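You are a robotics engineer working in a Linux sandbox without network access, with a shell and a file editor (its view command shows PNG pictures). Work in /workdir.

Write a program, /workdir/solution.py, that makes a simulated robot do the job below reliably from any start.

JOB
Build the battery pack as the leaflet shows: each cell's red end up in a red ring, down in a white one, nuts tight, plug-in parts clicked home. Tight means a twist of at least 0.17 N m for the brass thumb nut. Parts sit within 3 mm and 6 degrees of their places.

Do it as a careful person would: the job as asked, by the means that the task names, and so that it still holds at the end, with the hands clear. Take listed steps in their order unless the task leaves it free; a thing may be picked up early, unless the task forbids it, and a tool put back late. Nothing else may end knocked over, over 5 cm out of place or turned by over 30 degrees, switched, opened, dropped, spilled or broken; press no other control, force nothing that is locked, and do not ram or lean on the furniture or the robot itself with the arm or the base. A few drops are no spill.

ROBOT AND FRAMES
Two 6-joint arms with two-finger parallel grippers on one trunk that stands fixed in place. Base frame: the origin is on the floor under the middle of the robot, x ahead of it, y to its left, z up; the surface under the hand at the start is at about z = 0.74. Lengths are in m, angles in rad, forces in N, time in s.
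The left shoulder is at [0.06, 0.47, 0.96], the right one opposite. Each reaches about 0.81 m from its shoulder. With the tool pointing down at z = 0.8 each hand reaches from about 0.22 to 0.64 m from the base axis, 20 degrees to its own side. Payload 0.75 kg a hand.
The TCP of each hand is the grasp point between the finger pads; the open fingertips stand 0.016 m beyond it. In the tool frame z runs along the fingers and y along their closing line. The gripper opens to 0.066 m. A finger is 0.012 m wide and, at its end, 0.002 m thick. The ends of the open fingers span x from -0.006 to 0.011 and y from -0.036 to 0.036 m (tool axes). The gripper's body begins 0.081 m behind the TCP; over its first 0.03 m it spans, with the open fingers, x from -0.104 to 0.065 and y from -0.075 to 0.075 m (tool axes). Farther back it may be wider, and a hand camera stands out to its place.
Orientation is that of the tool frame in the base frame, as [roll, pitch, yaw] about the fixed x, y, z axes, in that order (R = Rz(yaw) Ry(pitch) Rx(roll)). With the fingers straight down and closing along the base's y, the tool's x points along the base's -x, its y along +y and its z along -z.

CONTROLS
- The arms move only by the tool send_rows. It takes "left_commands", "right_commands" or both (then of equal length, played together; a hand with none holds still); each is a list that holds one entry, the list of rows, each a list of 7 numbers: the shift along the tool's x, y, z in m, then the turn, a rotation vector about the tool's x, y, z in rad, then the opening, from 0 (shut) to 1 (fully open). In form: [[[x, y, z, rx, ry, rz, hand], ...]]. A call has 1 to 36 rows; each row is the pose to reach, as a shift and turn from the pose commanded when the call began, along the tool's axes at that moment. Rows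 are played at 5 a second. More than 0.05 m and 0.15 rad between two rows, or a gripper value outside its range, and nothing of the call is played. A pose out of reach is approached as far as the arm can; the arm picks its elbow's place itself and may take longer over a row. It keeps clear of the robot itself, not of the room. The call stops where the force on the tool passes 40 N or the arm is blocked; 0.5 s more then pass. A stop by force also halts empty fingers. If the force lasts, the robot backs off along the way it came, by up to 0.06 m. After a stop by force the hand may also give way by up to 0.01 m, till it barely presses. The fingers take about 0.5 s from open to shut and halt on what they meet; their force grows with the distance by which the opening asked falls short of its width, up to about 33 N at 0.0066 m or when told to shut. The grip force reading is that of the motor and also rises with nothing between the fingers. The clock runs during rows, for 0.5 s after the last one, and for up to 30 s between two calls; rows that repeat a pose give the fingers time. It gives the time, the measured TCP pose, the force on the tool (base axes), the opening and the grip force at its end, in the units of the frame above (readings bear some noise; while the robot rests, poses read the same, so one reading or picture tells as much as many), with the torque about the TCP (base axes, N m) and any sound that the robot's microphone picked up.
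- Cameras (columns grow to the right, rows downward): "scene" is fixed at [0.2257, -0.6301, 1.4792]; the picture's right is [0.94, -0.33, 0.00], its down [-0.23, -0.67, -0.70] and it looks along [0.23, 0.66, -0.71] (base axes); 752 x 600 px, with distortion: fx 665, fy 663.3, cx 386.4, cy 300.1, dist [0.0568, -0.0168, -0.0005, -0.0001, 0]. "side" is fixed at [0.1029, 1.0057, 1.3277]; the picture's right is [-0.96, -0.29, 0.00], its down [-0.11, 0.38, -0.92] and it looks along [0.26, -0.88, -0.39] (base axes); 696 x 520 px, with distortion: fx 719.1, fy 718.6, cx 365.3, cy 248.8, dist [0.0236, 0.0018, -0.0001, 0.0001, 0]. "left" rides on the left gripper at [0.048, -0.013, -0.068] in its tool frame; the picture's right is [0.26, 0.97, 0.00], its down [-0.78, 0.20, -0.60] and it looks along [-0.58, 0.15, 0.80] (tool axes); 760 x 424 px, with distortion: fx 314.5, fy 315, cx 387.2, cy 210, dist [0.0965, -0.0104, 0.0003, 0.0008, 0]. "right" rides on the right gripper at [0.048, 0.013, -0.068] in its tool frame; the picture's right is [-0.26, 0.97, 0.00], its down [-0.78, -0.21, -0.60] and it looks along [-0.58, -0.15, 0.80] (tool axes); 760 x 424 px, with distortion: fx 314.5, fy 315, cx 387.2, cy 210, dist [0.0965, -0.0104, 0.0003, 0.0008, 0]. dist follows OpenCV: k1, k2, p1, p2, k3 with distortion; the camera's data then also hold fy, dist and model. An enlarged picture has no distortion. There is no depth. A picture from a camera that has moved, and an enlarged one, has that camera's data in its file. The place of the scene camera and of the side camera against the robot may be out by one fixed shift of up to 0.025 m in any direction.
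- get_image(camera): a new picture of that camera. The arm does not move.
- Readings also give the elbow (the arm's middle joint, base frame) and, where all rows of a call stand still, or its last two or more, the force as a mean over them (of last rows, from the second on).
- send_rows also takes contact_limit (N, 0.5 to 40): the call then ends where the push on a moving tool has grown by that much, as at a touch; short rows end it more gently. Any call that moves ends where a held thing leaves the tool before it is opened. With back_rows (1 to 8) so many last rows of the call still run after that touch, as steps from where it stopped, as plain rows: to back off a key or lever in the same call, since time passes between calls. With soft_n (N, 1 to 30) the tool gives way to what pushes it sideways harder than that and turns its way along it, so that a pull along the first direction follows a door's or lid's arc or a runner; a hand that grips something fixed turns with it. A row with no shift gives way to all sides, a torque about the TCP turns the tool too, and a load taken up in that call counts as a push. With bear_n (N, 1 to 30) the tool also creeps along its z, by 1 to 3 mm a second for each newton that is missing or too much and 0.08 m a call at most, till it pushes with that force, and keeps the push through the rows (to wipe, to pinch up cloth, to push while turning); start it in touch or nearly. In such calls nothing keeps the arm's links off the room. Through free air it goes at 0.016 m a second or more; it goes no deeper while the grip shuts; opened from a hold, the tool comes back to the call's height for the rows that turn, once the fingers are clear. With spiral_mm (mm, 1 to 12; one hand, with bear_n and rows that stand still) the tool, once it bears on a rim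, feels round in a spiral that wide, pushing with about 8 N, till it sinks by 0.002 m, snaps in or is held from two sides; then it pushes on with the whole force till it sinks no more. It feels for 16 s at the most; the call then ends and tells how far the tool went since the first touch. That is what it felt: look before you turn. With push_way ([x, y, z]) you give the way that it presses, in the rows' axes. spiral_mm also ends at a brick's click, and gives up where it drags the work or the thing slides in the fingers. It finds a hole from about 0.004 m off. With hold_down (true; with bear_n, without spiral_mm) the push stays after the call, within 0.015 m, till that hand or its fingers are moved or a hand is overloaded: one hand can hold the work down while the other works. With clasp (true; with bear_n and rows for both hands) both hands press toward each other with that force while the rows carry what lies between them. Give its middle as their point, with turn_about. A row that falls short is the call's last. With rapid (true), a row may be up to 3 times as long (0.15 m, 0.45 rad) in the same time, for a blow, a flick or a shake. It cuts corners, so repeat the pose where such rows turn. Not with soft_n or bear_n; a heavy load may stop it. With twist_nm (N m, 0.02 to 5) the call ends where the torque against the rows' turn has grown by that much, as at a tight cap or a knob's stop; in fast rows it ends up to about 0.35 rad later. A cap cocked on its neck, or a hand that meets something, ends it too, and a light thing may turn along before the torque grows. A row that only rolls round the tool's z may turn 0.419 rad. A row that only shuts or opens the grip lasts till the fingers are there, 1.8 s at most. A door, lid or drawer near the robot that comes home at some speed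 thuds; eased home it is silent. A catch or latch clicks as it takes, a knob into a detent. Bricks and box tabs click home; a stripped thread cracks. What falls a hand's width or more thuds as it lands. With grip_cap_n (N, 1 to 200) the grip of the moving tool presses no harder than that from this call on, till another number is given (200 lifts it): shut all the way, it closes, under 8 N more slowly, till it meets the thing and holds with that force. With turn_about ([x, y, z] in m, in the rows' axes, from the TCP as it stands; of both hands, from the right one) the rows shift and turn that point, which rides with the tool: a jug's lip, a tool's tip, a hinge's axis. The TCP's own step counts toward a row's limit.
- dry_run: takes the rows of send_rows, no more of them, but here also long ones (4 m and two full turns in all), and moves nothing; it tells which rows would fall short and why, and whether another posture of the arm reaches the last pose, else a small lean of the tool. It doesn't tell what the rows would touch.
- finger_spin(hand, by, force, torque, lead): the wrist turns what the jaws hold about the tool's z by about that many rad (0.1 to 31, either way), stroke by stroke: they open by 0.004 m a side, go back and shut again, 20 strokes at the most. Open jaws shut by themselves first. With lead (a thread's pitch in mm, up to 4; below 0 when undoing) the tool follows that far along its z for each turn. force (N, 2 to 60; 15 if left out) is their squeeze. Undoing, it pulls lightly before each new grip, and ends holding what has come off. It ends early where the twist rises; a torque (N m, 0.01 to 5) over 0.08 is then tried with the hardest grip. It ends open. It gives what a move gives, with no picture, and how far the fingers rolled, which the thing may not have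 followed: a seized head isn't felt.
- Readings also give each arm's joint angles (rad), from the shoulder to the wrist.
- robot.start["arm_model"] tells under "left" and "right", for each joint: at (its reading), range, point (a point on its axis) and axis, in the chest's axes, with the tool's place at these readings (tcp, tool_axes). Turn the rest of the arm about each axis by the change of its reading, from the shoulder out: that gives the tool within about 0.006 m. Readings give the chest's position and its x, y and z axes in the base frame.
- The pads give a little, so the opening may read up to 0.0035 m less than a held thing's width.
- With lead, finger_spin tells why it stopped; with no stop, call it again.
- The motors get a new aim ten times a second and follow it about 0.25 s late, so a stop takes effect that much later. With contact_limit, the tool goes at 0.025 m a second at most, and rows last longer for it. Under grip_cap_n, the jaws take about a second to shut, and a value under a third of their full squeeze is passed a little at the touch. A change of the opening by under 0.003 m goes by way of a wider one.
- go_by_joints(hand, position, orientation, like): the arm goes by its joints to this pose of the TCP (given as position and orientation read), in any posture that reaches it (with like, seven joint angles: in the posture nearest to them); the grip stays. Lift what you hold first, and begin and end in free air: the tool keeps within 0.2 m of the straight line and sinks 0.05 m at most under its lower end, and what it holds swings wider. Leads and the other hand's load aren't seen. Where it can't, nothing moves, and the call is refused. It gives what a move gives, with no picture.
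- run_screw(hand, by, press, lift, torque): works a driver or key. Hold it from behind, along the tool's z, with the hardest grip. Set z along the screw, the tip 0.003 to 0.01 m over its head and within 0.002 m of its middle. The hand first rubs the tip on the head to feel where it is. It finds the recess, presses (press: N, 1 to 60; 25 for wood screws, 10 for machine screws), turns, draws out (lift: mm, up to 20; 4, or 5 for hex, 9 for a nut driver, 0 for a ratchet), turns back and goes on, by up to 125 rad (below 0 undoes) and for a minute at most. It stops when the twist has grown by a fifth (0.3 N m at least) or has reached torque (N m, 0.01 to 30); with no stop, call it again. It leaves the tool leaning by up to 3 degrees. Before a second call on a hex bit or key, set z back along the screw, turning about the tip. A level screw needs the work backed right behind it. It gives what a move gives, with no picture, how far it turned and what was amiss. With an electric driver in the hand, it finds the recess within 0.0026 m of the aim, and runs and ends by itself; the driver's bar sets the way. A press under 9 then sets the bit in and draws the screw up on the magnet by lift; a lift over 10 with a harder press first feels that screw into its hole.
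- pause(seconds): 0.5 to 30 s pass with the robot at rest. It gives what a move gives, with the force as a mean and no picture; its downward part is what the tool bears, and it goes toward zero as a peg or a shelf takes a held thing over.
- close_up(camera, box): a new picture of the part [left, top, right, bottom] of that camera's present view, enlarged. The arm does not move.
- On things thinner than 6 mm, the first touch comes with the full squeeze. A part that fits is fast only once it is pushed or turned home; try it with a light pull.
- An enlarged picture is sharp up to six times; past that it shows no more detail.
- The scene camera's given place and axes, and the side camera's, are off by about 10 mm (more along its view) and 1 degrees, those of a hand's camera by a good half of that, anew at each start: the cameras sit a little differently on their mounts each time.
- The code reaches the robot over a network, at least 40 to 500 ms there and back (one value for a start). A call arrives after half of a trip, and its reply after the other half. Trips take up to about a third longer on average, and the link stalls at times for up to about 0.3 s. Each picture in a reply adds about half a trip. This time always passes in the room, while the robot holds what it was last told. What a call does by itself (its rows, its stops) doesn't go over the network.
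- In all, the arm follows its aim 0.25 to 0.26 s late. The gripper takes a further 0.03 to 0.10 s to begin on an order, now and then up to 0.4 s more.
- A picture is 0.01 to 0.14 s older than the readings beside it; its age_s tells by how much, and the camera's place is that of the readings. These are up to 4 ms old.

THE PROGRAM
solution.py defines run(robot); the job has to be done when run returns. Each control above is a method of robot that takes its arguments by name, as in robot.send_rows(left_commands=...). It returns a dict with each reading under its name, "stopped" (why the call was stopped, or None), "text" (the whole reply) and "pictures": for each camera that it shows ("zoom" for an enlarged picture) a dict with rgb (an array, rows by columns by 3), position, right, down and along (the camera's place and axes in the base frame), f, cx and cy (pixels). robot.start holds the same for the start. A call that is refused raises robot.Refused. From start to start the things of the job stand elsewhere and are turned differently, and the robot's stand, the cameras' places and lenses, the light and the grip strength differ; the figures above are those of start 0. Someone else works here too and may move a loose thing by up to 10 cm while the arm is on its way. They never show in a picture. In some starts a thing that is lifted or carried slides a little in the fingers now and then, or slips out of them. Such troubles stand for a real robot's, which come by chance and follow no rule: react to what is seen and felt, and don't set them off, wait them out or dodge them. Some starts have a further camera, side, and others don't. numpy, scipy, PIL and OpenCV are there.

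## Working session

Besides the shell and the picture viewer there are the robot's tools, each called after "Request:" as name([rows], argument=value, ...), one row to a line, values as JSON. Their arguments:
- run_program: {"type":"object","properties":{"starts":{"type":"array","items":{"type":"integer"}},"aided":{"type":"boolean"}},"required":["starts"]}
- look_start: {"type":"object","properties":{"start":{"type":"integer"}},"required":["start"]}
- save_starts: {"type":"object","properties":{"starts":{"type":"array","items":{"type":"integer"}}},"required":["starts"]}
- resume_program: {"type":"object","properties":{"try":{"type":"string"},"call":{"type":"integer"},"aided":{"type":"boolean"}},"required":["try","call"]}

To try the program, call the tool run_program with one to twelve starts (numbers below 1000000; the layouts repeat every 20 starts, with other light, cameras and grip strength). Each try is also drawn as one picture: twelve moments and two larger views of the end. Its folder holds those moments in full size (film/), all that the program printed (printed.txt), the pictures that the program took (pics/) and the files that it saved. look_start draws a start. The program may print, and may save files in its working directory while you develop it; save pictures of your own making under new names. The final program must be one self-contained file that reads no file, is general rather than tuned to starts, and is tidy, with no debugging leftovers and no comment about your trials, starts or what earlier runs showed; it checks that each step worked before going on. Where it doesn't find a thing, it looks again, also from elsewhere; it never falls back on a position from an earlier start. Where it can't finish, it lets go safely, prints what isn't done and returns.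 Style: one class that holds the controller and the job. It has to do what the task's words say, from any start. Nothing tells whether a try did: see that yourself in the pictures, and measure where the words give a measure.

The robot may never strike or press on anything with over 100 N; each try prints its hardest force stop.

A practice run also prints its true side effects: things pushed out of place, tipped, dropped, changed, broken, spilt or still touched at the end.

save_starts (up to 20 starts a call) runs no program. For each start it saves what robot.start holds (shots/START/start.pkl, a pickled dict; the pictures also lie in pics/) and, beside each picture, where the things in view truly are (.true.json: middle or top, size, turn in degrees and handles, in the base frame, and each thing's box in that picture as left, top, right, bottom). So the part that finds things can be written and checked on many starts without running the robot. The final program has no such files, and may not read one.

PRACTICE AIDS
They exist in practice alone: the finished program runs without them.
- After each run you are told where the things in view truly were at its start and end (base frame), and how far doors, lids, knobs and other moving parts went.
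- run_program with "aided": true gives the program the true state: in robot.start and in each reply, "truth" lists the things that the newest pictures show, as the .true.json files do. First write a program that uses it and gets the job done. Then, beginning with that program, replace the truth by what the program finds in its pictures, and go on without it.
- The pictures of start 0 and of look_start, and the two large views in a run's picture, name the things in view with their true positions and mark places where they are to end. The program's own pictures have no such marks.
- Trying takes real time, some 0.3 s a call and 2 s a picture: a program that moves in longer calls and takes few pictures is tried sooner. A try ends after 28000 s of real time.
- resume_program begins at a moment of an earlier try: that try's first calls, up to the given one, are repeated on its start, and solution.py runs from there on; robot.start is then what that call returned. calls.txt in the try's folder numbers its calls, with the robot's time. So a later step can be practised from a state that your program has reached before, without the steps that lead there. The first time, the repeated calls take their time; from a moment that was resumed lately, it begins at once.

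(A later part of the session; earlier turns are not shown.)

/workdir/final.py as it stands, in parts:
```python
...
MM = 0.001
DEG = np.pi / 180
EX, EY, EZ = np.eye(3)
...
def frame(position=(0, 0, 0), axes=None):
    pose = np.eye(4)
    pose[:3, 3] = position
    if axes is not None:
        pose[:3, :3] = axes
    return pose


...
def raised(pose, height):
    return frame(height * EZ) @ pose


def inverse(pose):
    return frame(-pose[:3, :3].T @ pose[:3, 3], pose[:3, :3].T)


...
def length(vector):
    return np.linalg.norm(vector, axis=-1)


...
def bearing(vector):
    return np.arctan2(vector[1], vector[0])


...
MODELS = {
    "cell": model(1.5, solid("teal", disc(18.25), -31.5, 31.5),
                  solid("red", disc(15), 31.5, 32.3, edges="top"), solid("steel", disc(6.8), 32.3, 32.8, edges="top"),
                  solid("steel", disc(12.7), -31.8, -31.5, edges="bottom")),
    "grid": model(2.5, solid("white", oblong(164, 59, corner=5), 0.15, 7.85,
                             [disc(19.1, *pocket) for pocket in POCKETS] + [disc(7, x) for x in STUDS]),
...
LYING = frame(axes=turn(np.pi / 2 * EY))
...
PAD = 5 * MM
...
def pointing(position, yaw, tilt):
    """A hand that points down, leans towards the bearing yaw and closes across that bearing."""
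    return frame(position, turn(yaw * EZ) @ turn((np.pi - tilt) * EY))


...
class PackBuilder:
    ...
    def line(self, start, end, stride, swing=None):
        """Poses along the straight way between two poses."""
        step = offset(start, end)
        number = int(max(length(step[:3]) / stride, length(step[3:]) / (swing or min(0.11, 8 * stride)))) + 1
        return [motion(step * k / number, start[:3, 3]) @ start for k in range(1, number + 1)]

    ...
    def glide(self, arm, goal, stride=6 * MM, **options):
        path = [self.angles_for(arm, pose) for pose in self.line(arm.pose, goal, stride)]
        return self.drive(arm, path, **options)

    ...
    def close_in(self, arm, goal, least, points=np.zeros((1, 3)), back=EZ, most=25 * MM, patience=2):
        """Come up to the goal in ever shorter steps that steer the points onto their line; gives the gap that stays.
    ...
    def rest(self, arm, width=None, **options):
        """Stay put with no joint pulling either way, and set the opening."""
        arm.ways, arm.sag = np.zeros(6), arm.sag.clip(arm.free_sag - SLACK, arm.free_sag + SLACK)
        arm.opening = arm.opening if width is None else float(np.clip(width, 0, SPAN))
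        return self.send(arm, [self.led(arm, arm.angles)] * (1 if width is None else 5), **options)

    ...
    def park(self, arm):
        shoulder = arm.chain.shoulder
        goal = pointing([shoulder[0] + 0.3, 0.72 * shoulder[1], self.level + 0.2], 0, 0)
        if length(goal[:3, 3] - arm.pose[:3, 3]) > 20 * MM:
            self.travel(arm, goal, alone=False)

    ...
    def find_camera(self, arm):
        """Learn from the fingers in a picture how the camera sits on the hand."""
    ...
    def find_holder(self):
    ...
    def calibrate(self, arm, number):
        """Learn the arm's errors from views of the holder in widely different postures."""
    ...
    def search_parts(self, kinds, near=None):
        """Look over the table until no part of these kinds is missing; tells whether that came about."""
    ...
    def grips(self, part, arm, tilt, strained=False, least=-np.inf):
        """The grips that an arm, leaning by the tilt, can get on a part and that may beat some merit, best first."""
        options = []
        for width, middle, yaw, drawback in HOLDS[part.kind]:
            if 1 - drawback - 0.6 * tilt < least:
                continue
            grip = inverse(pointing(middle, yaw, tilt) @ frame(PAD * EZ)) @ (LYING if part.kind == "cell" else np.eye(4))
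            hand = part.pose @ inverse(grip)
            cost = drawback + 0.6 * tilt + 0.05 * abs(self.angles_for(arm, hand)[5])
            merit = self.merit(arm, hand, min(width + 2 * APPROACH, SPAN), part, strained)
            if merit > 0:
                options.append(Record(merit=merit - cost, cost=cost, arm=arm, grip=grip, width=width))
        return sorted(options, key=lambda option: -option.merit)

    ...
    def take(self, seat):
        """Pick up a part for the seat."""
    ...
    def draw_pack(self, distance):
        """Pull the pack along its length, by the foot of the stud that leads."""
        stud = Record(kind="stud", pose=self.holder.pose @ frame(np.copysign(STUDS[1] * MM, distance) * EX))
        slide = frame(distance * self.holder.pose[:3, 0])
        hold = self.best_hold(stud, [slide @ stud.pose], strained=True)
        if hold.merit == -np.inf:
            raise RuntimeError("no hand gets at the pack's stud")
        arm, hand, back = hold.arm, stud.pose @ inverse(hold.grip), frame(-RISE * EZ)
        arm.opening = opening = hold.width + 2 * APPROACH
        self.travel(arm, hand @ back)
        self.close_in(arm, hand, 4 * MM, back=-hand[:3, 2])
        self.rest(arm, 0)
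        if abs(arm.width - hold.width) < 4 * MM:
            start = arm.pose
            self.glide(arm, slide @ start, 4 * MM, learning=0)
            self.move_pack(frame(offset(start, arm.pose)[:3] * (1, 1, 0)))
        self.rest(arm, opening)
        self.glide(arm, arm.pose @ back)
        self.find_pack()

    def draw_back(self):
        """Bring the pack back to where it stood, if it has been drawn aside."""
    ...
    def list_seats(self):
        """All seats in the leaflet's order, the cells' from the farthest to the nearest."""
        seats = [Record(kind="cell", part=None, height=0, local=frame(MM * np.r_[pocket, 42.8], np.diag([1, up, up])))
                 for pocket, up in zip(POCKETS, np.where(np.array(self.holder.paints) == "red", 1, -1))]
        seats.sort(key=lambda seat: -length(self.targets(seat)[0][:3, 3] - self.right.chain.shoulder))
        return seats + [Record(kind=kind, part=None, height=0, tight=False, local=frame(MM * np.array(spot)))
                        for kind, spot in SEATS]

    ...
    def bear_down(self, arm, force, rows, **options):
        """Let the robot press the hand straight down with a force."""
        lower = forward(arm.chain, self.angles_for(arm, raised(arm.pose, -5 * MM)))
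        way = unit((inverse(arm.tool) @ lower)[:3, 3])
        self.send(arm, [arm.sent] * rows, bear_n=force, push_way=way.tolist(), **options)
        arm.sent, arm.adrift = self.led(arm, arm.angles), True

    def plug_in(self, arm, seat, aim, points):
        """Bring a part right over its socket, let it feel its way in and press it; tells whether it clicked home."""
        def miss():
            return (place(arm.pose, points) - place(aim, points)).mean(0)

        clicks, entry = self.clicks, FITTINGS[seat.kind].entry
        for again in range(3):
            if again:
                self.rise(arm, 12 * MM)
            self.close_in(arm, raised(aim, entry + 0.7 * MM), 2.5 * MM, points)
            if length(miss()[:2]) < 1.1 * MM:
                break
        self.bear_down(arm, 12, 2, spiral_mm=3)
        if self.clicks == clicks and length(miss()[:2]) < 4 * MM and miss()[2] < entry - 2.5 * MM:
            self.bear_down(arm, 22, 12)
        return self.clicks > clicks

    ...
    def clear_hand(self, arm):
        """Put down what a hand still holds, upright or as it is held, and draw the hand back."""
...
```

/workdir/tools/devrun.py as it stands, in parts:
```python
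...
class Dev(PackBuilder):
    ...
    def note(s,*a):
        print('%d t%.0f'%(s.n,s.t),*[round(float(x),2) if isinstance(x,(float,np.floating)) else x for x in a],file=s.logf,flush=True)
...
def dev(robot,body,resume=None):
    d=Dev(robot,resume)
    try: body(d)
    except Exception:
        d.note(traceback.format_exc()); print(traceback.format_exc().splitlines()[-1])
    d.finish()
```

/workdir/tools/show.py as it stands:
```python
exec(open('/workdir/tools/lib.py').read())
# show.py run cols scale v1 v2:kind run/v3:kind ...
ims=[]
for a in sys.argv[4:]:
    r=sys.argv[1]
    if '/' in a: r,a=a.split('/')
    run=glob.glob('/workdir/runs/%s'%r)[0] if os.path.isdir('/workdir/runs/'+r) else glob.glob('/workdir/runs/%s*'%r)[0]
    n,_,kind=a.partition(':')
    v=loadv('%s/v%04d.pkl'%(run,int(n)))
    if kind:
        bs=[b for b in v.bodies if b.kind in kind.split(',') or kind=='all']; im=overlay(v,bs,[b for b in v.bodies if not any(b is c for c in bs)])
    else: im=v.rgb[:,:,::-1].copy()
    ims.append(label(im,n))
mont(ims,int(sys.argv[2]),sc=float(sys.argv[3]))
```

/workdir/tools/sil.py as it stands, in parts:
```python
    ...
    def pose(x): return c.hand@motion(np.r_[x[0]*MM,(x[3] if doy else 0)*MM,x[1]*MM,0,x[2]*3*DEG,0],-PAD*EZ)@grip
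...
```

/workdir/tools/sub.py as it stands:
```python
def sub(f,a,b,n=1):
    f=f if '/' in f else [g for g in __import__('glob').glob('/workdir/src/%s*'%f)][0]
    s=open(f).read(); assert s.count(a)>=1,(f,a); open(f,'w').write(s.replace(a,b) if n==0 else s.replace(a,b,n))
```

```bash
cd /workdir; for r in runs/044_* runs/040_*; do echo -n "${r#runs/}: "; awk '/SEAT board/{f=1} /SEAT probe/{f=0} f' $r/log.txt | grep "felt\|pressed\|gripped\|TROUBLE" | cut -d' ' -f3- | tr -s ' ' | tr '\n' ';' | cut -c1-200; echo; done; grep -h "TIGHT\|STROKE.*twist" runs/044_start483/log.txt | cut -c1-150 | head -40; python3 tools/show.py 044_start382 3 0.65 1102 1103 1104 1116 1117 1118
```

```text
044_start281: gripped board 28.9;felt [ 1.3 0.5 -0.6] 1;gripped fuse 4.1;felt [0.8 0.7 1.9] 1;

044_start382: gripped board 29.0;felt [ 1.8 0.1 -1.8] 1;gripped fuse 4.0;felt [0. 0.9 0.9] 1;

044_start483: gripped board 29.2;felt [ 1.3 0.3 -0.9] 1;gripped fuse 4.3;felt [1.1 0.9 1.5] 1;

044_start78: gripped board 28.9;felt [0.8 0.4 0.3] 1;gripped fuse 4.1;felt [0.3 0.8 0.9] 1;

040_start46: gripped board 28.9;felt [ 1. -0.1 -1.2] 1;gripped fuse 4.3;felt [2.1 1.6 0.9] 1;

040_start48: gripped board 29.1;felt [ 1.9 0.4 -0.8] 1;gripped fuse 4.3;felt [0.4 0.6 1.1] 1;

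040_start54: gripped board 28.8;felt [1.2 0.4 0.5] 1;gripped fuse 4.1;felt [1.1 1.2 0.9] 1;

040_start55: gripped board 28.9;felt [ 1.2 0.4 -0.6] 1;gripped fuse 4.2;felt [6.2 5.4 0.5] 0;felt [1.1 0.6 0.9] 1;

040_start56: gripped board 8.7;felt [0.6 1.5 0.5] 1;gripped fuse 4.2;felt [0.5 1.4 2.6] 1;

040_start57: gripped board 29.0;felt [ 1.1 -0.3 -0.5] 1;gripped fuse 4.3;felt [1. 2.3 1. ] 1;

040_start58: gripped board 29.0;felt [ 1. 0.1 -0.5] 1;gripped fuse 4.1;felt [0.1 0.8 0.8] 1;

040_start59: gripped board 8.8;felt [ 0.5 1.9 -0.5] 1;gripped fuse 4.2;felt [0. 1.8 1.3] 1;

040_start60: gripped board 29.0;felt [ 1. -0.2 -0.1] 1;gripped fuse 4.3;felt [-0. 1.8 3. ] 1;

040_start61: gripped board 8.8;felt [ 1.7 1.3 -0.9] 1;gripped fuse 4.2;felt [1. 1.1 1. ] 1;

040_start62: gripped board 29.0;felt [ 1. 0.4 -0.1] 1;gripped fuse 4.1;felt [-0.2 1.5 0.5] 1;

040_start63: gripped board 8.7;felt [ 2.2 1.3 -0.9] 1;gripped fuse 4.1;felt [1. 1.5 1. ] 1;

915 t1899 STROKE [-12.1, -10.7, -0.5] [0.35, 0.02, 0.02] 21.4 {'twist_nm': 0.26} None
920 t1911 STROKE [-8.9, -7.7, 1.8] [0.13, 0.19, -0.03] 21.3 {'twist_nm': 0.26} None
925 t1923 STROKE [-12.3, -9.7, 1.3] [0.31, 0.02, 0.04] 20.7 {'twist_nm': 0.26} None
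930 t1937 STROKE [-4.3, -4.2, 0.8] [-0.02, 0.19, 0.13] 20.6 {'twist_nm': 0.26} None
935 t1950 STROKE [-10.7, -9.4, 0.3] [0.28, -0.05, 0.15] 20.9 {'twist_nm': 0.26} None
940 t1964 STROKE [-7.9, -7.2, -0.4] [0.11, -0.05, 0.15] 21.5 {'twist_nm': 0.26} None
945 t1978 STROKE [-8.4, -8.1, -1.1] [0.16, -0.1, 0.16] 21.0 {'twist_nm': 0.26} None
950 t1992 STROKE [-7.8, -7.6, -0.9] [0.21, -0.08, 0.19] 20.6 {'twist_nm': 0.22} None
955 t2007 STROKE [-11.9, -9.5, 0.8] [0.23, -0.09, 0.1] 21.0 {'twist_nm': 0.22} None
960 t2021 STROKE [-9.9, -8.9, -0.1] [0.22, -0.07, 0.17] 21.5 {'twist_nm': 0.2} None
965 t2035 STROKE [-10.6, -9.7, -0.2] [0.25, -0.02, 0.21] 20.9 {'twist_nm': 0.2} None
970 t2050 STROKE [-10.4, -10.0, -0.4] [0.3, -0.06, 0.2] 21.0 {'twist_nm': 0.175} None
975 t2061 STROKE [-5.2, -3.6, -3.2] [0.01, -0.14, -0.12] 21.2 {'twist_nm': 0.175} stopped in row 4 (right hand): the torque grew by the amount asked; 
976 t2062 TIGHT True
991 t2105 STROKE [-8.6, 4.4, 0.9] [-0.03, -0.08, 0.19] 20.6 {'twist_nm': 0.26} None
996 t2118 STROKE [-11.3, 8.7, 0.0] [0.02, -0.27, 0.19] 20.9 {'twist_nm': 0.26} None
1001 t2133 STROKE [-12.3, 8.3, -1.4] [-0.01, -0.11, 0.25] 20.8 {'twist_nm': 0.26} None
1006 t2147 STROKE [-12.0, 8.6, 0.1] [-0.02, -0.2, 0.28] 21.1 {'twist_nm': 0.26} None
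1011 t2161 STROKE [-12.0, 8.5, -0.2] [0.02, -0.23, 0.22] 20.9 {'twist_nm': 0.26} None
1016 t2175 STROKE [-3.0, 1.7, 0.3] [0.21, 0.12, 0.06] 20.9 {'twist_nm': 0.26} None
1021 t2189 STROKE [-12.7, 7.7, -0.2] [-0.07, -0.2, 0.2] 20.5 {'twist_nm': 0.26} None
1026 t2203 STROKE [-11.3, 7.6, 0.6] [-0.04, -0.23, 0.22] 21.4 {'twist_nm': 0.22} None
1031 t2216 STROKE [-12.6, 9.3, 0.5] [0.0, -0.13, 0.14] 20.7 {'twist_nm': 0.22} None
1036 t2231 STROKE [-10.0, 7.1, -0.3] [-0.03, -0.12, 0.18] 20.7 {'twist_nm': 0.2} None
1041 t2245 STROKE [-13.5, 9.7, -0.4] [-0.01, -0.19, 0.2] 20.7 {'twist_nm': 0.2} None
1046 t2260 STROKE [-12.2, 7.9, 0.0] [-0.01, -0.19, 0.2] 20.5 {'twist_nm': 0.175} None
1051 t2274 STROKE [-12.7, 9.1, -0.3] [0.04, -0.23, 0.2] 21.1 {'twist_nm': 0.175} None
1056 t2284 STROKE [-7.3, 9.5, -3.4] [-0.22, -0.08, -0.14] 20.6 {'twist_nm': 0.175} stopped in row 4 (left hand): the torque grew by the amount asked; 
1057 t2286 TIGHT True
1069 t2319 STROKE [-9.4, -8.1, -0.7] [0.27, -0.05, 0.18] 21.2 {'twist_nm': 0.2} None
1074 t2334 STROKE [-9.3, -8.7, -1.3] [0.27, -0.01, 0.2] 20.8 {'twist_nm': 0.2} None
1079 t2344 STROKE [-5.7, -4.5, -2.5] [0.11, -0.11, -0.12] 21.0 {'twist_nm': 0.175} stopped in row 4 (right hand): the torque grew by the amount asked;
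1080 t2346 TIGHT True
1092 t2375 STROKE [-7.5, 9.7, -1.8] [-0.12, -0.03, -0.17] 21.1 {'twist_nm': 0.2} stopped in row 4 (left hand): the torque grew by the amount asked; th
1093 t2378 TIGHT TrueTraceback (most recent call last):
  File "/workdir/tools/show.py", line 9, in <module>
    v=loadv('%s/v%04d.pkl'%(run,int(n)))
  File "<string>", line 54, in loadv
  File "<string>", line 20, in loadv
FileNotFoundError: [Errno 2] No such file or directory: '/workdir/runs/044_start382/v1102.pkl'
```

```bash
cd /workdir; cat > tools/t.py <<'EOF'
exec(open('/workdir/tools/sub.py').read())
sub('p8','''        if self.clicks == clicks and length(miss()[:2]) < 4 * MM and miss()[2] < entry - 2.5 * MM:
            self.bear_down(arm, 22, 12)
''','''        if self.clicks == clicks and length(miss()[:2]) < 3 * MM + 0.15 * entry and miss()[2] < entry - 2.5 * MM:
            self.close_in(arm, raised(aim, 2 * MM), 2.5 * MM, points, most=3 * MM, patience=4)
            self.bear_down(arm, 20, 12)
''')
sub('p8','''        """Bring a part right over its socket, let it feel its way in and press it; tells whether it clicked home."""
''','''        """Bring a part right over its socket, let it feel its way in and press it; tells whether it clicked home.

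        Pressing bends the arm aside, which can jam a long pin; one that sticks is steered on down its line."""
''')
sub('p7','''            grip = inverse(pointing(middle, yaw, tilt) @ frame(PAD * EZ)) @ (LYING if part.kind == "cell" else np.eye(4))
''','''            grip = inverse(pointing(middle, yaw, tilt) @ frame(PAD * EZ)) @ laid
''')
sub('p7','''        options = []
        for width''','''        options, laid = [], LYING if part.kind == "cell" else np.eye(4)
        for width''')
EOF
python3 tools/t.py; python3 tools/build.py; cat > solution.py <<'EOF'
exec(open('/workdir/tools/devrun.py').read())
def body(d):
    for arm in d.arms: d.find_camera(arm)
    d.find_holder(); d.calibrate(d.right,8); d.calibrate(d.left,6)
    d.seats,d.home=d.list_seats(),d.holder.pose
    fake=Record(model=MODELS['grid'],pose=d.holder.pose@frame(62*MM*EZ)); d.stands.append(fake)
    d.draw_pack(0.05); d.note('holder',d.holder.pose[:3,3]/MM,bearing(d.holder.pose[:3,0])/DEG)
    fake.pose=d.holder.pose@frame(62*MM*EZ)
    d.draw_back(); d.note('holder',d.holder.pose[:3,3]/MM,bearing(d.holder.pose[:3,0])/DEG,d.home[:3,3]/MM)
    for arm in d.arms: d.clear_hand(arm)
def run(robot): dev(robot,body)
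EOF
```

```text
unused globals []
undefined set()
unread fields set()
1928 lines; over 120: 0 max 120
```

Request:
run_program(starts=[62,54])

```text
start 62: the program ran to its end; ended at 137 s after 62 calls; force stops 0; side effects: none; picture: runs/045_start62/film.png
truly, at the start (base frame, m): teal lithium cell middle [0.375, 0.245, 0.757], turned 90.0 degrees; teal lithium cell middle [0.375, 0.195, 0.757], turned 90.0 degrees; teal lithium cell middle [0.375, 0.145, 0.757], turned 90.0 degrees; teal lithium cell middle [0.375, 0.095, 0.757], turned 90.0 degrees; teal lithium cell middle [0.475, 0.245, 0.757], turned 90.0 degrees; teal lithium cell middle [0.475, 0.195, 0.757], turned 90.0 degrees; teal lithium cell middle [0.475, 0.145, 0.757], turned 90.0 degrees; teal lithium cell middle [0.475, 0.095, 0.757], turned 90.0 degrees; cell spacer grid middle [0.365, -0.272, 0.769], turned -90.0 degrees; copper contact plate middle [0.585, 0.225, 0.756], turned -90.0 degrees; copper contact plate middle [0.585, 0.14, 0.756], turned -90.0 degrees; battery pack cover middle [0.46, -0.272, 0.767], turned -90.0 degrees; brass thumb nut middle [0.555, 0.078, 0.754], turned 90.0 degrees; brass thumb nut middle [0.61, 0.078, 0.754], turned 90.0 degrees; green temperature probe middle [0.57, -0.262, 0.772], turned -90.0 degrees; blue blade fuse middle [0.57, -0.21, 0.761], turned -90.0 degrees
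truly, at the end (base frame, m): teal lithium cell middle [0.375, 0.245, 0.757], turned 90.0 degrees; teal lithium cell middle [0.375, 0.195, 0.757], turned 90.0 degrees; teal lithium cell middle [0.375, 0.145, 0.757], turned 90.0 degrees; teal lithium cell middle [0.375, 0.095, 0.757], turned 90.0 degrees; teal lithium cell middle [0.475, 0.245, 0.757], turned 90.0 degrees; teal lithium cell middle [0.475, 0.195, 0.757], turned 90.0 degrees; teal lithium cell middle [0.475, 0.145, 0.757], turned 90.0 degrees; teal lithium cell middle [0.475, 0.095, 0.757], turned 90.0 degrees; cell spacer grid middle [0.365, -0.272, 0.769], turned -90.0 degrees; copper contact plate middle [0.585, 0.225, 0.756], turned -90.0 degrees; copper contact plate middle [0.585, 0.14, 0.756], turned -90.0 degrees; battery pack cover middle [0.46, -0.272, 0.767], turned -90.0 degrees; brass thumb nut middle [0.555, 0.078, 0.754], turned 90.0 degrees; brass thumb nut middle [0.61, 0.078, 0.754], turned 90.0 degrees; green temperature probe middle [0.57, -0.262, 0.772], turned -90.0 degrees; blue blade fuse middle [0.57, -0.21, 0.761], turned -90.0 degrees

start 54: the program ran to its end; ended at 139 s after 67 calls; force stops 0; side effects: none; picture: runs/045_start54/film.png
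truly, at the start (base frame, m): teal lithium cell middle [0.375, 0.245, 0.757], turned 90.0 degrees; teal lithium cell middle [0.375, 0.195, 0.757], turned 90.0 degrees; teal lithium cell middle [0.375, 0.145, 0.757], turned 90.0 degrees; teal lithium cell middle [0.375, 0.095, 0.757], turned 90.0 degrees; teal lithium cell middle [0.475, 0.245, 0.757], turned 90.0 degrees; teal lithium cell middle [0.475, 0.195, 0.757], turned 90.0 degrees; teal lithium cell middle [0.475, 0.145, 0.757], turned 90.0 degrees; teal lithium cell middle [0.475, 0.095, 0.757], turned 90.0 degrees; cell spacer grid middle [0.365, -0.272, 0.769], turned -90.0 degrees; copper contact plate middle [0.585, 0.225, 0.756], turned -90.0 degrees; copper contact plate middle [0.585, 0.14, 0.756], turned -90.0 degrees; battery pack cover middle [0.46, -0.272, 0.767], turned -90.0 degrees; brass thumb nut middle [0.555, 0.078, 0.754], turned 90.0 degrees; brass thumb nut middle [0.61, 0.078, 0.754], turned 90.0 degrees; green temperature probe middle [0.57, -0.262, 0.772], turned -90.0 degrees; blue blade fuse middle [0.57, -0.21, 0.761], turned -90.0 degrees
truly, at the end (base frame, m): teal lithium cell middle [0.375, 0.245, 0.757], turned 90.0 degrees; teal lithium cell middle [0.375, 0.195, 0.757], turned 90.0 degrees; teal lithium cell middle [0.375, 0.145, 0.757], turned 90.0 degrees; teal lithium cell middle [0.375, 0.095, 0.757], turned 90.0 degrees; teal lithium cell middle [0.475, 0.245, 0.757], turned 90.0 degrees; teal lithium cell middle [0.475, 0.195, 0.757], turned 90.0 degrees; teal lithium cell middle [0.475, 0.145, 0.757], turned 90.0 degrees; teal lithium cell middle [0.475, 0.095, 0.757], turned 90.0 degrees; cell spacer grid middle [0.365, -0.272, 0.769], turned -90.0 degrees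; copper contact plate middle [0.585, 0.225, 0.756], turned -90.0 degrees; copper contact plate middle [0.585, 0.14, 0.756], turned -90.0 degrees; battery pack cover middle [0.46, -0.272, 0.767], turned -90.0 degrees; brass thumb nut middle [0.555, 0.078, 0.754], turned 90.0 degrees; brass thumb nut middle [0.61, 0.078, 0.754], turned 90.0 degrees; green temperature probe middle [0.57, -0.262, 0.772], turned -90.0 degrees; blue blade fuse middle [0.57, -0.21, 0.761], turned -90.0 degrees
```

```bash
cd /workdir; for s in 62 54; do awk '/DRAW/{f=1} f' runs/045_start$s/log.txt | cut -c1-170; done
```

```text
36 t73 DRAW 50.0 right 0.38 [ 0.   0.7 -0.7]
38 t83   step right 23.71 [ -1.  -13.   13.7  -0.2   0.2   0.1] [-7.6, -4.2, 2.4]
39 t84   step right 10.36 [ 1.1 -5.6  6.7  0.4 -0.1 -0.2] [-7.9, -4.9, 3.3]
40 t85   step right 4.78 [ 0.6 -2.   2.1  0.1 -0.1 -0. ] [-7.7, -5.1, 3.6]
41 t87   step right 2.96 [-0.  -0.1  0.  -0.  -0.1  0.1] [-8.3, -3.8, 3.7]
42 t88 stud 11.5 [-0.   0.1  0.2  0.  -0.3  0.2]
43 t92 drawn [ -9.3 -36.3   0.1   0.5   0.1   1.3] [7.2, 7.6, -5.1]
47 t100 fit v0047 holder 0.83 443 [-0.9 -0.3 -0.   0.  -0.   1.5] [0.1 0.1 0.  0.  0.  0.1]
47 t100 holder [495.1 -87.7 747.1] -88.6
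47 t100 DRAW -36.3 left 0.0 [ 0.  -0.7 -0.7]
49 t108   step left 25.0 [-1.  14.5 18.7 -0.3 -0.2 -0.5] [-9.6, 7.9, 3.6]
50 t110   step left 12.97 [-0.9  7.6  7.2  0.2  0.1  0.2] [-8.6, 8.1, 4.5]
51 t111   step left 5.74 [ 0.8  4.1  3.3 -0.  -0.1  0.2] [-10.2, 8.2, 5.0]
52 t112   step left 4.0 [-0.3  0.5  0.7  0.1 -0.3  0.1] [-9.8, 8.6, 3.9]
53 t114 stud 11.5 [-0.2  0.3  0.8  0.2 -0.1  0.1]
54 t117 drawn [-10.3  24.4  -0.1  -0.5   0.5  -1.1] [11.9, -12.2, -6.1]
58 t124 fit v0058 holder 0.86 453 [ 1.9 -0.2 -0.   0.   0.   1.1] [0.1 0.1 0.  0.  0.  0.1]
58 t124 holder [486.6 -63.5 747.1] -87.5 [505.3 -51.1 747.1]
62 t137 CHECKPOINT end time 136.8 real 210 cpu 18
40 t75 DRAW 50.0 right 0.38 [-0.   0.7 -0.7]
42 t85   step right 23.85 [ -0.5 -12.9  14.5   0.   -0.2   0.1] [-8.1, -4.6, 3.0]
43 t86   step right 10.67 [ 1.9 -6.   6.   0.1 -0.1  0.1] [-8.3, -4.2, 3.1]
44 t87   step right 4.68 [-0.7 -1.9  1.5  0.1  0.2  0.4] [-7.7, -3.9, 4.0]
45 t89   step right 2.38 [-0.5  1.   0.  -0.   0.3 -0.1] [-8.3, -4.3, 3.6]
46 t90 stud 11.5 [-0.   1.1  0.1  0.1  0.1 -0. ]
47 t94 drawn [ -7.7 -37.    0.    0.5  -0.1   1.5] [8.7, 8.7, -6.3]
51 t102 fit v0051 holder 0.83 415 [-0.9  0.1 -0.   0.  -0.   0.4] [0.1 0.1 0.  0.  0.  0.1]
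51 t102 holder [487.  -74.1 746.7] -88.3
51 t102 DRAW -36.6 left 0.01 [ 0.  -0.7 -0.7]
53 t108   step left 25.0 [ 0.3 15.6 18.7  0.1 -0.4 -0.2] [-10.7, 6.7, 3.0]
54 t110   step left 13.38 [ 0.6  7.5  8.2 -0.  -0.1 -0.3] [-9.9, 8.5, 3.1]
55 t111   step left 6.1 [-0.8  3.   2.9  0.4  0.2 -0. ] [-9.2, 8.9, 3.8]
56 t112   step left 4.0 [-0.1  1.   0.1  0.2  0.2  0. ] [-10.1, 8.8, 3.5]
57 t114 stud 11.5 [0.1 0.8 0.2 0.1 0.1 0.1]
58 t117 drawn [-10.8  24.    0.1  -0.5   0.3  -0.7] [10.7, -11.7, -3.9]
62 t124 fit v0062 holder 0.86 433 [ 3.   0.2 -0.  -0.   0.   2.3] [0.1 0.1 0.  0.  0.  0.1]
62 t124 holder [479.2 -49.9 746.7] -86.04 [495.5 -37.3 746.7]
67 t139 CHECKPOINT end time 138.7 real 217 cpu 20
```

```bash
cd /workdir; cat > tools/t.py <<'EOF'
exec(open('/workdir/tools/sub.py').read())
sub('p7','''            start = arm.pose
            self.glide(arm, slide @ start, 4 * MM, learning=0)
''','''            start = arm.pose
            for pose in self.line(start, slide @ start, 10 * MM) + [slide @ start] * 2:
                self.glide(arm, pose, 4 * MM)
            self.rest(arm)
''')
EOF
python3 tools/t.py; python3 tools/build.py; cat > solution.py <<'EOF'
exec(open('/workdir/tools/devrun.py').read())
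def body(d):
    for arm in d.arms: d.find_camera(arm)
    d.find_holder(); d.calibrate(d.right,6); d.calibrate(d.left,5)
    d.seats,d.home=d.list_seats(),d.holder.pose
    fake=Record(model=MODELS['grid'],pose=d.holder.pose@frame(62*MM*EZ)); d.stands.append(fake)
    d.draw_pack(0.05); d.note('holder',d.holder.pose[:3,3]/MM,bearing(d.holder.pose[:3,0])/DEG)
    fake.pose=d.holder.pose@frame(62*MM*EZ)
    d.draw_back(); d.note('holder',d.holder.pose[:3,3]/MM,bearing(d.holder.pose[:3,0])/DEG,d.home[:3,3]/MM)
    seats,d.seats=d.seats,[]
    d.search_parts(['nut'],np.array([0.55,0.08,d.level])); d.seats=seats
    d.take(d.seats[12]); d.park(d.left)
    for arm in d.arms: d.clear_hand(arm)
def run(robot): dev(robot,body)
EOF
```

```text
unused globals []
undefined set()
unread fields set()
1930 lines; over 120: 0 max 120
```

Request:
run_program(starts=[62])

```text
start 62: the program ran to its end; ended at 189 s after 91 calls; force stops 0; side effects: none; picture: runs/046_start62/film.png
truly, at the start (base frame, m): teal lithium cell middle [0.375, 0.245, 0.757], turned 90.0 degrees; teal lithium cell middle [0.375, 0.195, 0.757], turned 90.0 degrees; teal lithium cell middle [0.375, 0.145, 0.757], turned 90.0 degrees; teal lithium cell middle [0.375, 0.095, 0.757], turned 90.0 degrees; teal lithium cell middle [0.475, 0.245, 0.757], turned 90.0 degrees; teal lithium cell middle [0.475, 0.195, 0.757], turned 90.0 degrees; teal lithium cell middle [0.475, 0.145, 0.757], turned 90.0 degrees; teal lithium cell middle [0.475, 0.095, 0.757], turned 90.0 degrees; cell spacer grid middle [0.365, -0.272, 0.769], turned -90.0 degrees; copper contact plate middle [0.585, 0.225, 0.756], turned -90.0 degrees; copper contact plate middle [0.585, 0.14, 0.756],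 turned -90.0 degrees; battery pack cover middle [0.46, -0.272, 0.767], turned -90.0 degrees; brass thumb nut middle [0.555, 0.078, 0.754], turned 90.0 degrees; brass thumb nut middle [0.61, 0.078, 0.754], turned 90.0 degrees; green temperature probe middle [0.57, -0.262, 0.772], turned -90.0 degrees; blue blade fuse middle [0.57, -0.21, 0.761], turned -90.0 degrees
truly, at the end (base frame, m): teal lithium cell middle [0.375, 0.245, 0.757], turned 90.0 degrees; teal lithium cell middle [0.375, 0.195, 0.757], turned 90.0 degrees; teal lithium cell middle [0.375, 0.145, 0.757], turned 90.0 degrees; teal lithium cell middle [0.375, 0.095, 0.757], turned 90.0 degrees; teal lithium cell middle [0.475, 0.245, 0.757], turned 90.0 degrees; teal lithium cell middle [0.475, 0.195, 0.757], turned 90.0 degrees; teal lithium cell middle [0.475, 0.145, 0.757], turned 90.0 degrees; teal lithium cell middle [0.475, 0.095, 0.757], turned 90.0 degrees; cell spacer grid middle [0.365, -0.272, 0.769], turned -90.0 degrees; copper contact plate middle [0.585, 0.225, 0.756], turned -90.0 degrees; copper contact plate middle [0.585, 0.14, 0.756], turned -90.0 degrees; battery pack cover middle [0.46, -0.273, 0.767], turned -90.0 degrees; brass thumb nut middle [0.384, 0.059, 0.754], turned 45.0 degrees; brass thumb nut middle [0.61, 0.078, 0.754], turned 90.0 degrees; green temperature probe middle [0.57, -0.262, 0.772], turned -90.0 degrees; blue blade fuse middle [0.57, -0.21, 0.761], turned -90.0 degrees
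```

```bash
cd /workdir; for s in 62; do awk '/DRAW/{f=1} f' runs/046_start$s/log.txt | grep -v " seen \| fit v.*cell" | cut -c1-150; done
```

```text
30 t62 DRAW 50.0 right 0.38 [ 0.   0.7 -0.7]
32 t70   step right 23.63 [  0.8 -11.9  14.3  -0.   -0.4  -0.1] [-2.6, -2.0, 2.2]
33 t72   step right 10.23 [-0.4 -6.   5.6  0.  -0.  -0.1] [-7.8, -3.4, 3.1]
34 t73   step right 4.51 [-0.2 -3.6  2.4  0.  -0.  -0. ] [-7.8, -4.4, 3.5]
35 t74   step right 4.0 [-0.4  0.6  0.4  0.1  0.1  0. ] [-7.3, -3.6, 4.1]
36 t76 stud 11.5 [-0.2  0.9  0.5  0.1  0.   0.1]
44 t88 drawn [  2.1 -53.9   0.7  -0.6  -0.2  -0.1] [-2.2, 0.6, -0.1]
48 t96 fit v0048 holder 0.87 404 [-4.  -0.3 -0.  -0.  -0.   3.4] [0.1 0.1 0.  0.  0.  0.1]
48 t96 holder [ 503.1 -105.4  746.6] -86.7
48 t96 DRAW -53.98 left -0.11 [ 0.  -0.7 -0.7]
50 t103   step left 25.0 [ 0.  15.8 17.3 -0.2 -0.4 -0.3] [-11.7, 9.5, 3.8]
51 t105   step left 12.86 [-0.8  6.8  9.   0.  -0.3 -0.1] [-9.3, 8.7, 3.7]
52 t106   step left 6.17 [0.5 3.6 2.7 0.1 0.1 0. ] [-7.6, 7.4, 3.5]
53 t107   step left 4.0 [-0.1 -0.4  1.4  0.2  0.  -0.1] [-11.8, 10.7, 3.4]
54 t109 stud 11.5 [-0.2 -0.5  1.3  0.1  0.1 -0.1]
63 t122 drawn [-0.5 57.3 -0.   0.1  0.   0.4] [-4.7, 2.0, -1.3]
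67 t130 fit v0067 holder 0.9 546 [-0.6 -0.  -0.   0.   0.  -0.5] [0.1 0.1 0.  0.  0.  0.1]
67 t130 holder [502.  -48.1 746.6] -87.23 [505.  -51.2 746.6]
69 t134 fit v0069 grid 0.21 68 [ 7.3  0.5  0.4 -0.   0.  -1.4] [0.8 1.4 0.9 0.5 0.5 0.5]
69 t134 fit v0069 plate 0.99 169 [ 0.6 -1.  -0.2  0.   0.1 -0. ] [0.7 0.2 0.9 0.5 0.5 0.6]
72 t144 fit v0072 plate 0.94 211 [ 0.7  0.7 -0.1 -0.   0.  -0.2] [0.8 0.7 0.9 0.4 0.4 0.8]
72 t144 fit v0072 cover 0.58 269 [ 0.1 -3.1  0.1  0.  -0.  -0.4] [0.4 0.8 0.8 0.2 0.4 0.2]
72 t144 fit v0072 cover 0.88 412 [ 0.1 -3.1  0.1  0.  -0.  -0.4] [0.4 0.8 0.8 0.2 0.4 0.2]
72 t144 fit v0072 nut 0.9 85 [-3.  -0.6 -0.5 -0.   0.   0. ] [1.1 0.4 0.9 0.5 0.5 8. ]
72 t144 fit v0072 nut 0.86 79 [-1.9 -1.8 -0.6 -0.   0.1 -0. ] [0.9 0.4 0.9 0.5 0.5 8. ]
72 t144 fit v0072 board 0.57 81 [-0.  -2.5  0.   0.1  0.1  0.5] [0.9 1.2 0.9 0.4 0.5 1.2]
72 t144 fit v0072 board 0.95 137 [-0.1 -2.4 -0.1  0.1  0.1  0.6] [0.9 1.2 0.9 0.4 0.5 1.3]
72 t144 fit v0072 fuse 0.0 0 [0. 0. 0. 0. 0. 0.] [4.  4.  1.  0.5 0.5 8. ]
72 t144 hold nut left 0.23 24.0 30.0 [-0.6 -2.4  5.2]
75 t153 fit v0075 nut 1.0 78 [ 0.2 -0.2  0.5 -0.2 -0.3  0.1] [0.1 0.2 0.2 0.4 0.4 8. ]
76 t155   step left 18.4 [-1.4  1.4 13.9  0.3  0.5 -0.2] [-2.0, 1.5, 3.7]
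77 t156   step left 7.66 [-0.8  0.6  6.1  0.3 -0.1 -0. ] [-2.5, 2.2, 3.0]
78 t158   step left 6.0 [-1.7  1.2 -1.3  0.4  0.3 -0. ] [-5.7, 4.7, 3.4]
79 t160 gripped nut 22.5
84 t174   step left 19.1 [ 1.7 -1.3 17.9 -0.  -0.2  0.1] [-3.0, 2.7, 3.7]
85 t175   step left 9.86 [-2.4  1.5  5.2 -0.1  0.1 -0. ] [2.3, -2.0, 3.3]
86 t177   step left 4.0 [-2.6  1.2  4.2 -0.1  0.2  0. ] [-8.9, 8.4, 10.0]
87 t178   step left 4.0 [-0.8 -1.   4.2 -0.5  0.   0.3] [-7.9, 7.5, 14.0]
91 t189 CHECKPOINT end time 188.8 real 308 cpu 20
```

```bash
cd /workdir; python3 tools/build.py; cp final.py solution.py; cp final.py final_047.py; cp -r src src_047; grep -n "note(\|checkpoint\|traceback\|open(\|U6\|\.reply" solution.py; ls runs | grep -c "start\(104\|209\|310\|411\|512\|613\|714\|815\|916\|1017\)$"
```

```text
unused globals []
undefined set()
unread fields set()
1930 lines; over 120: 0 max 120
0
```

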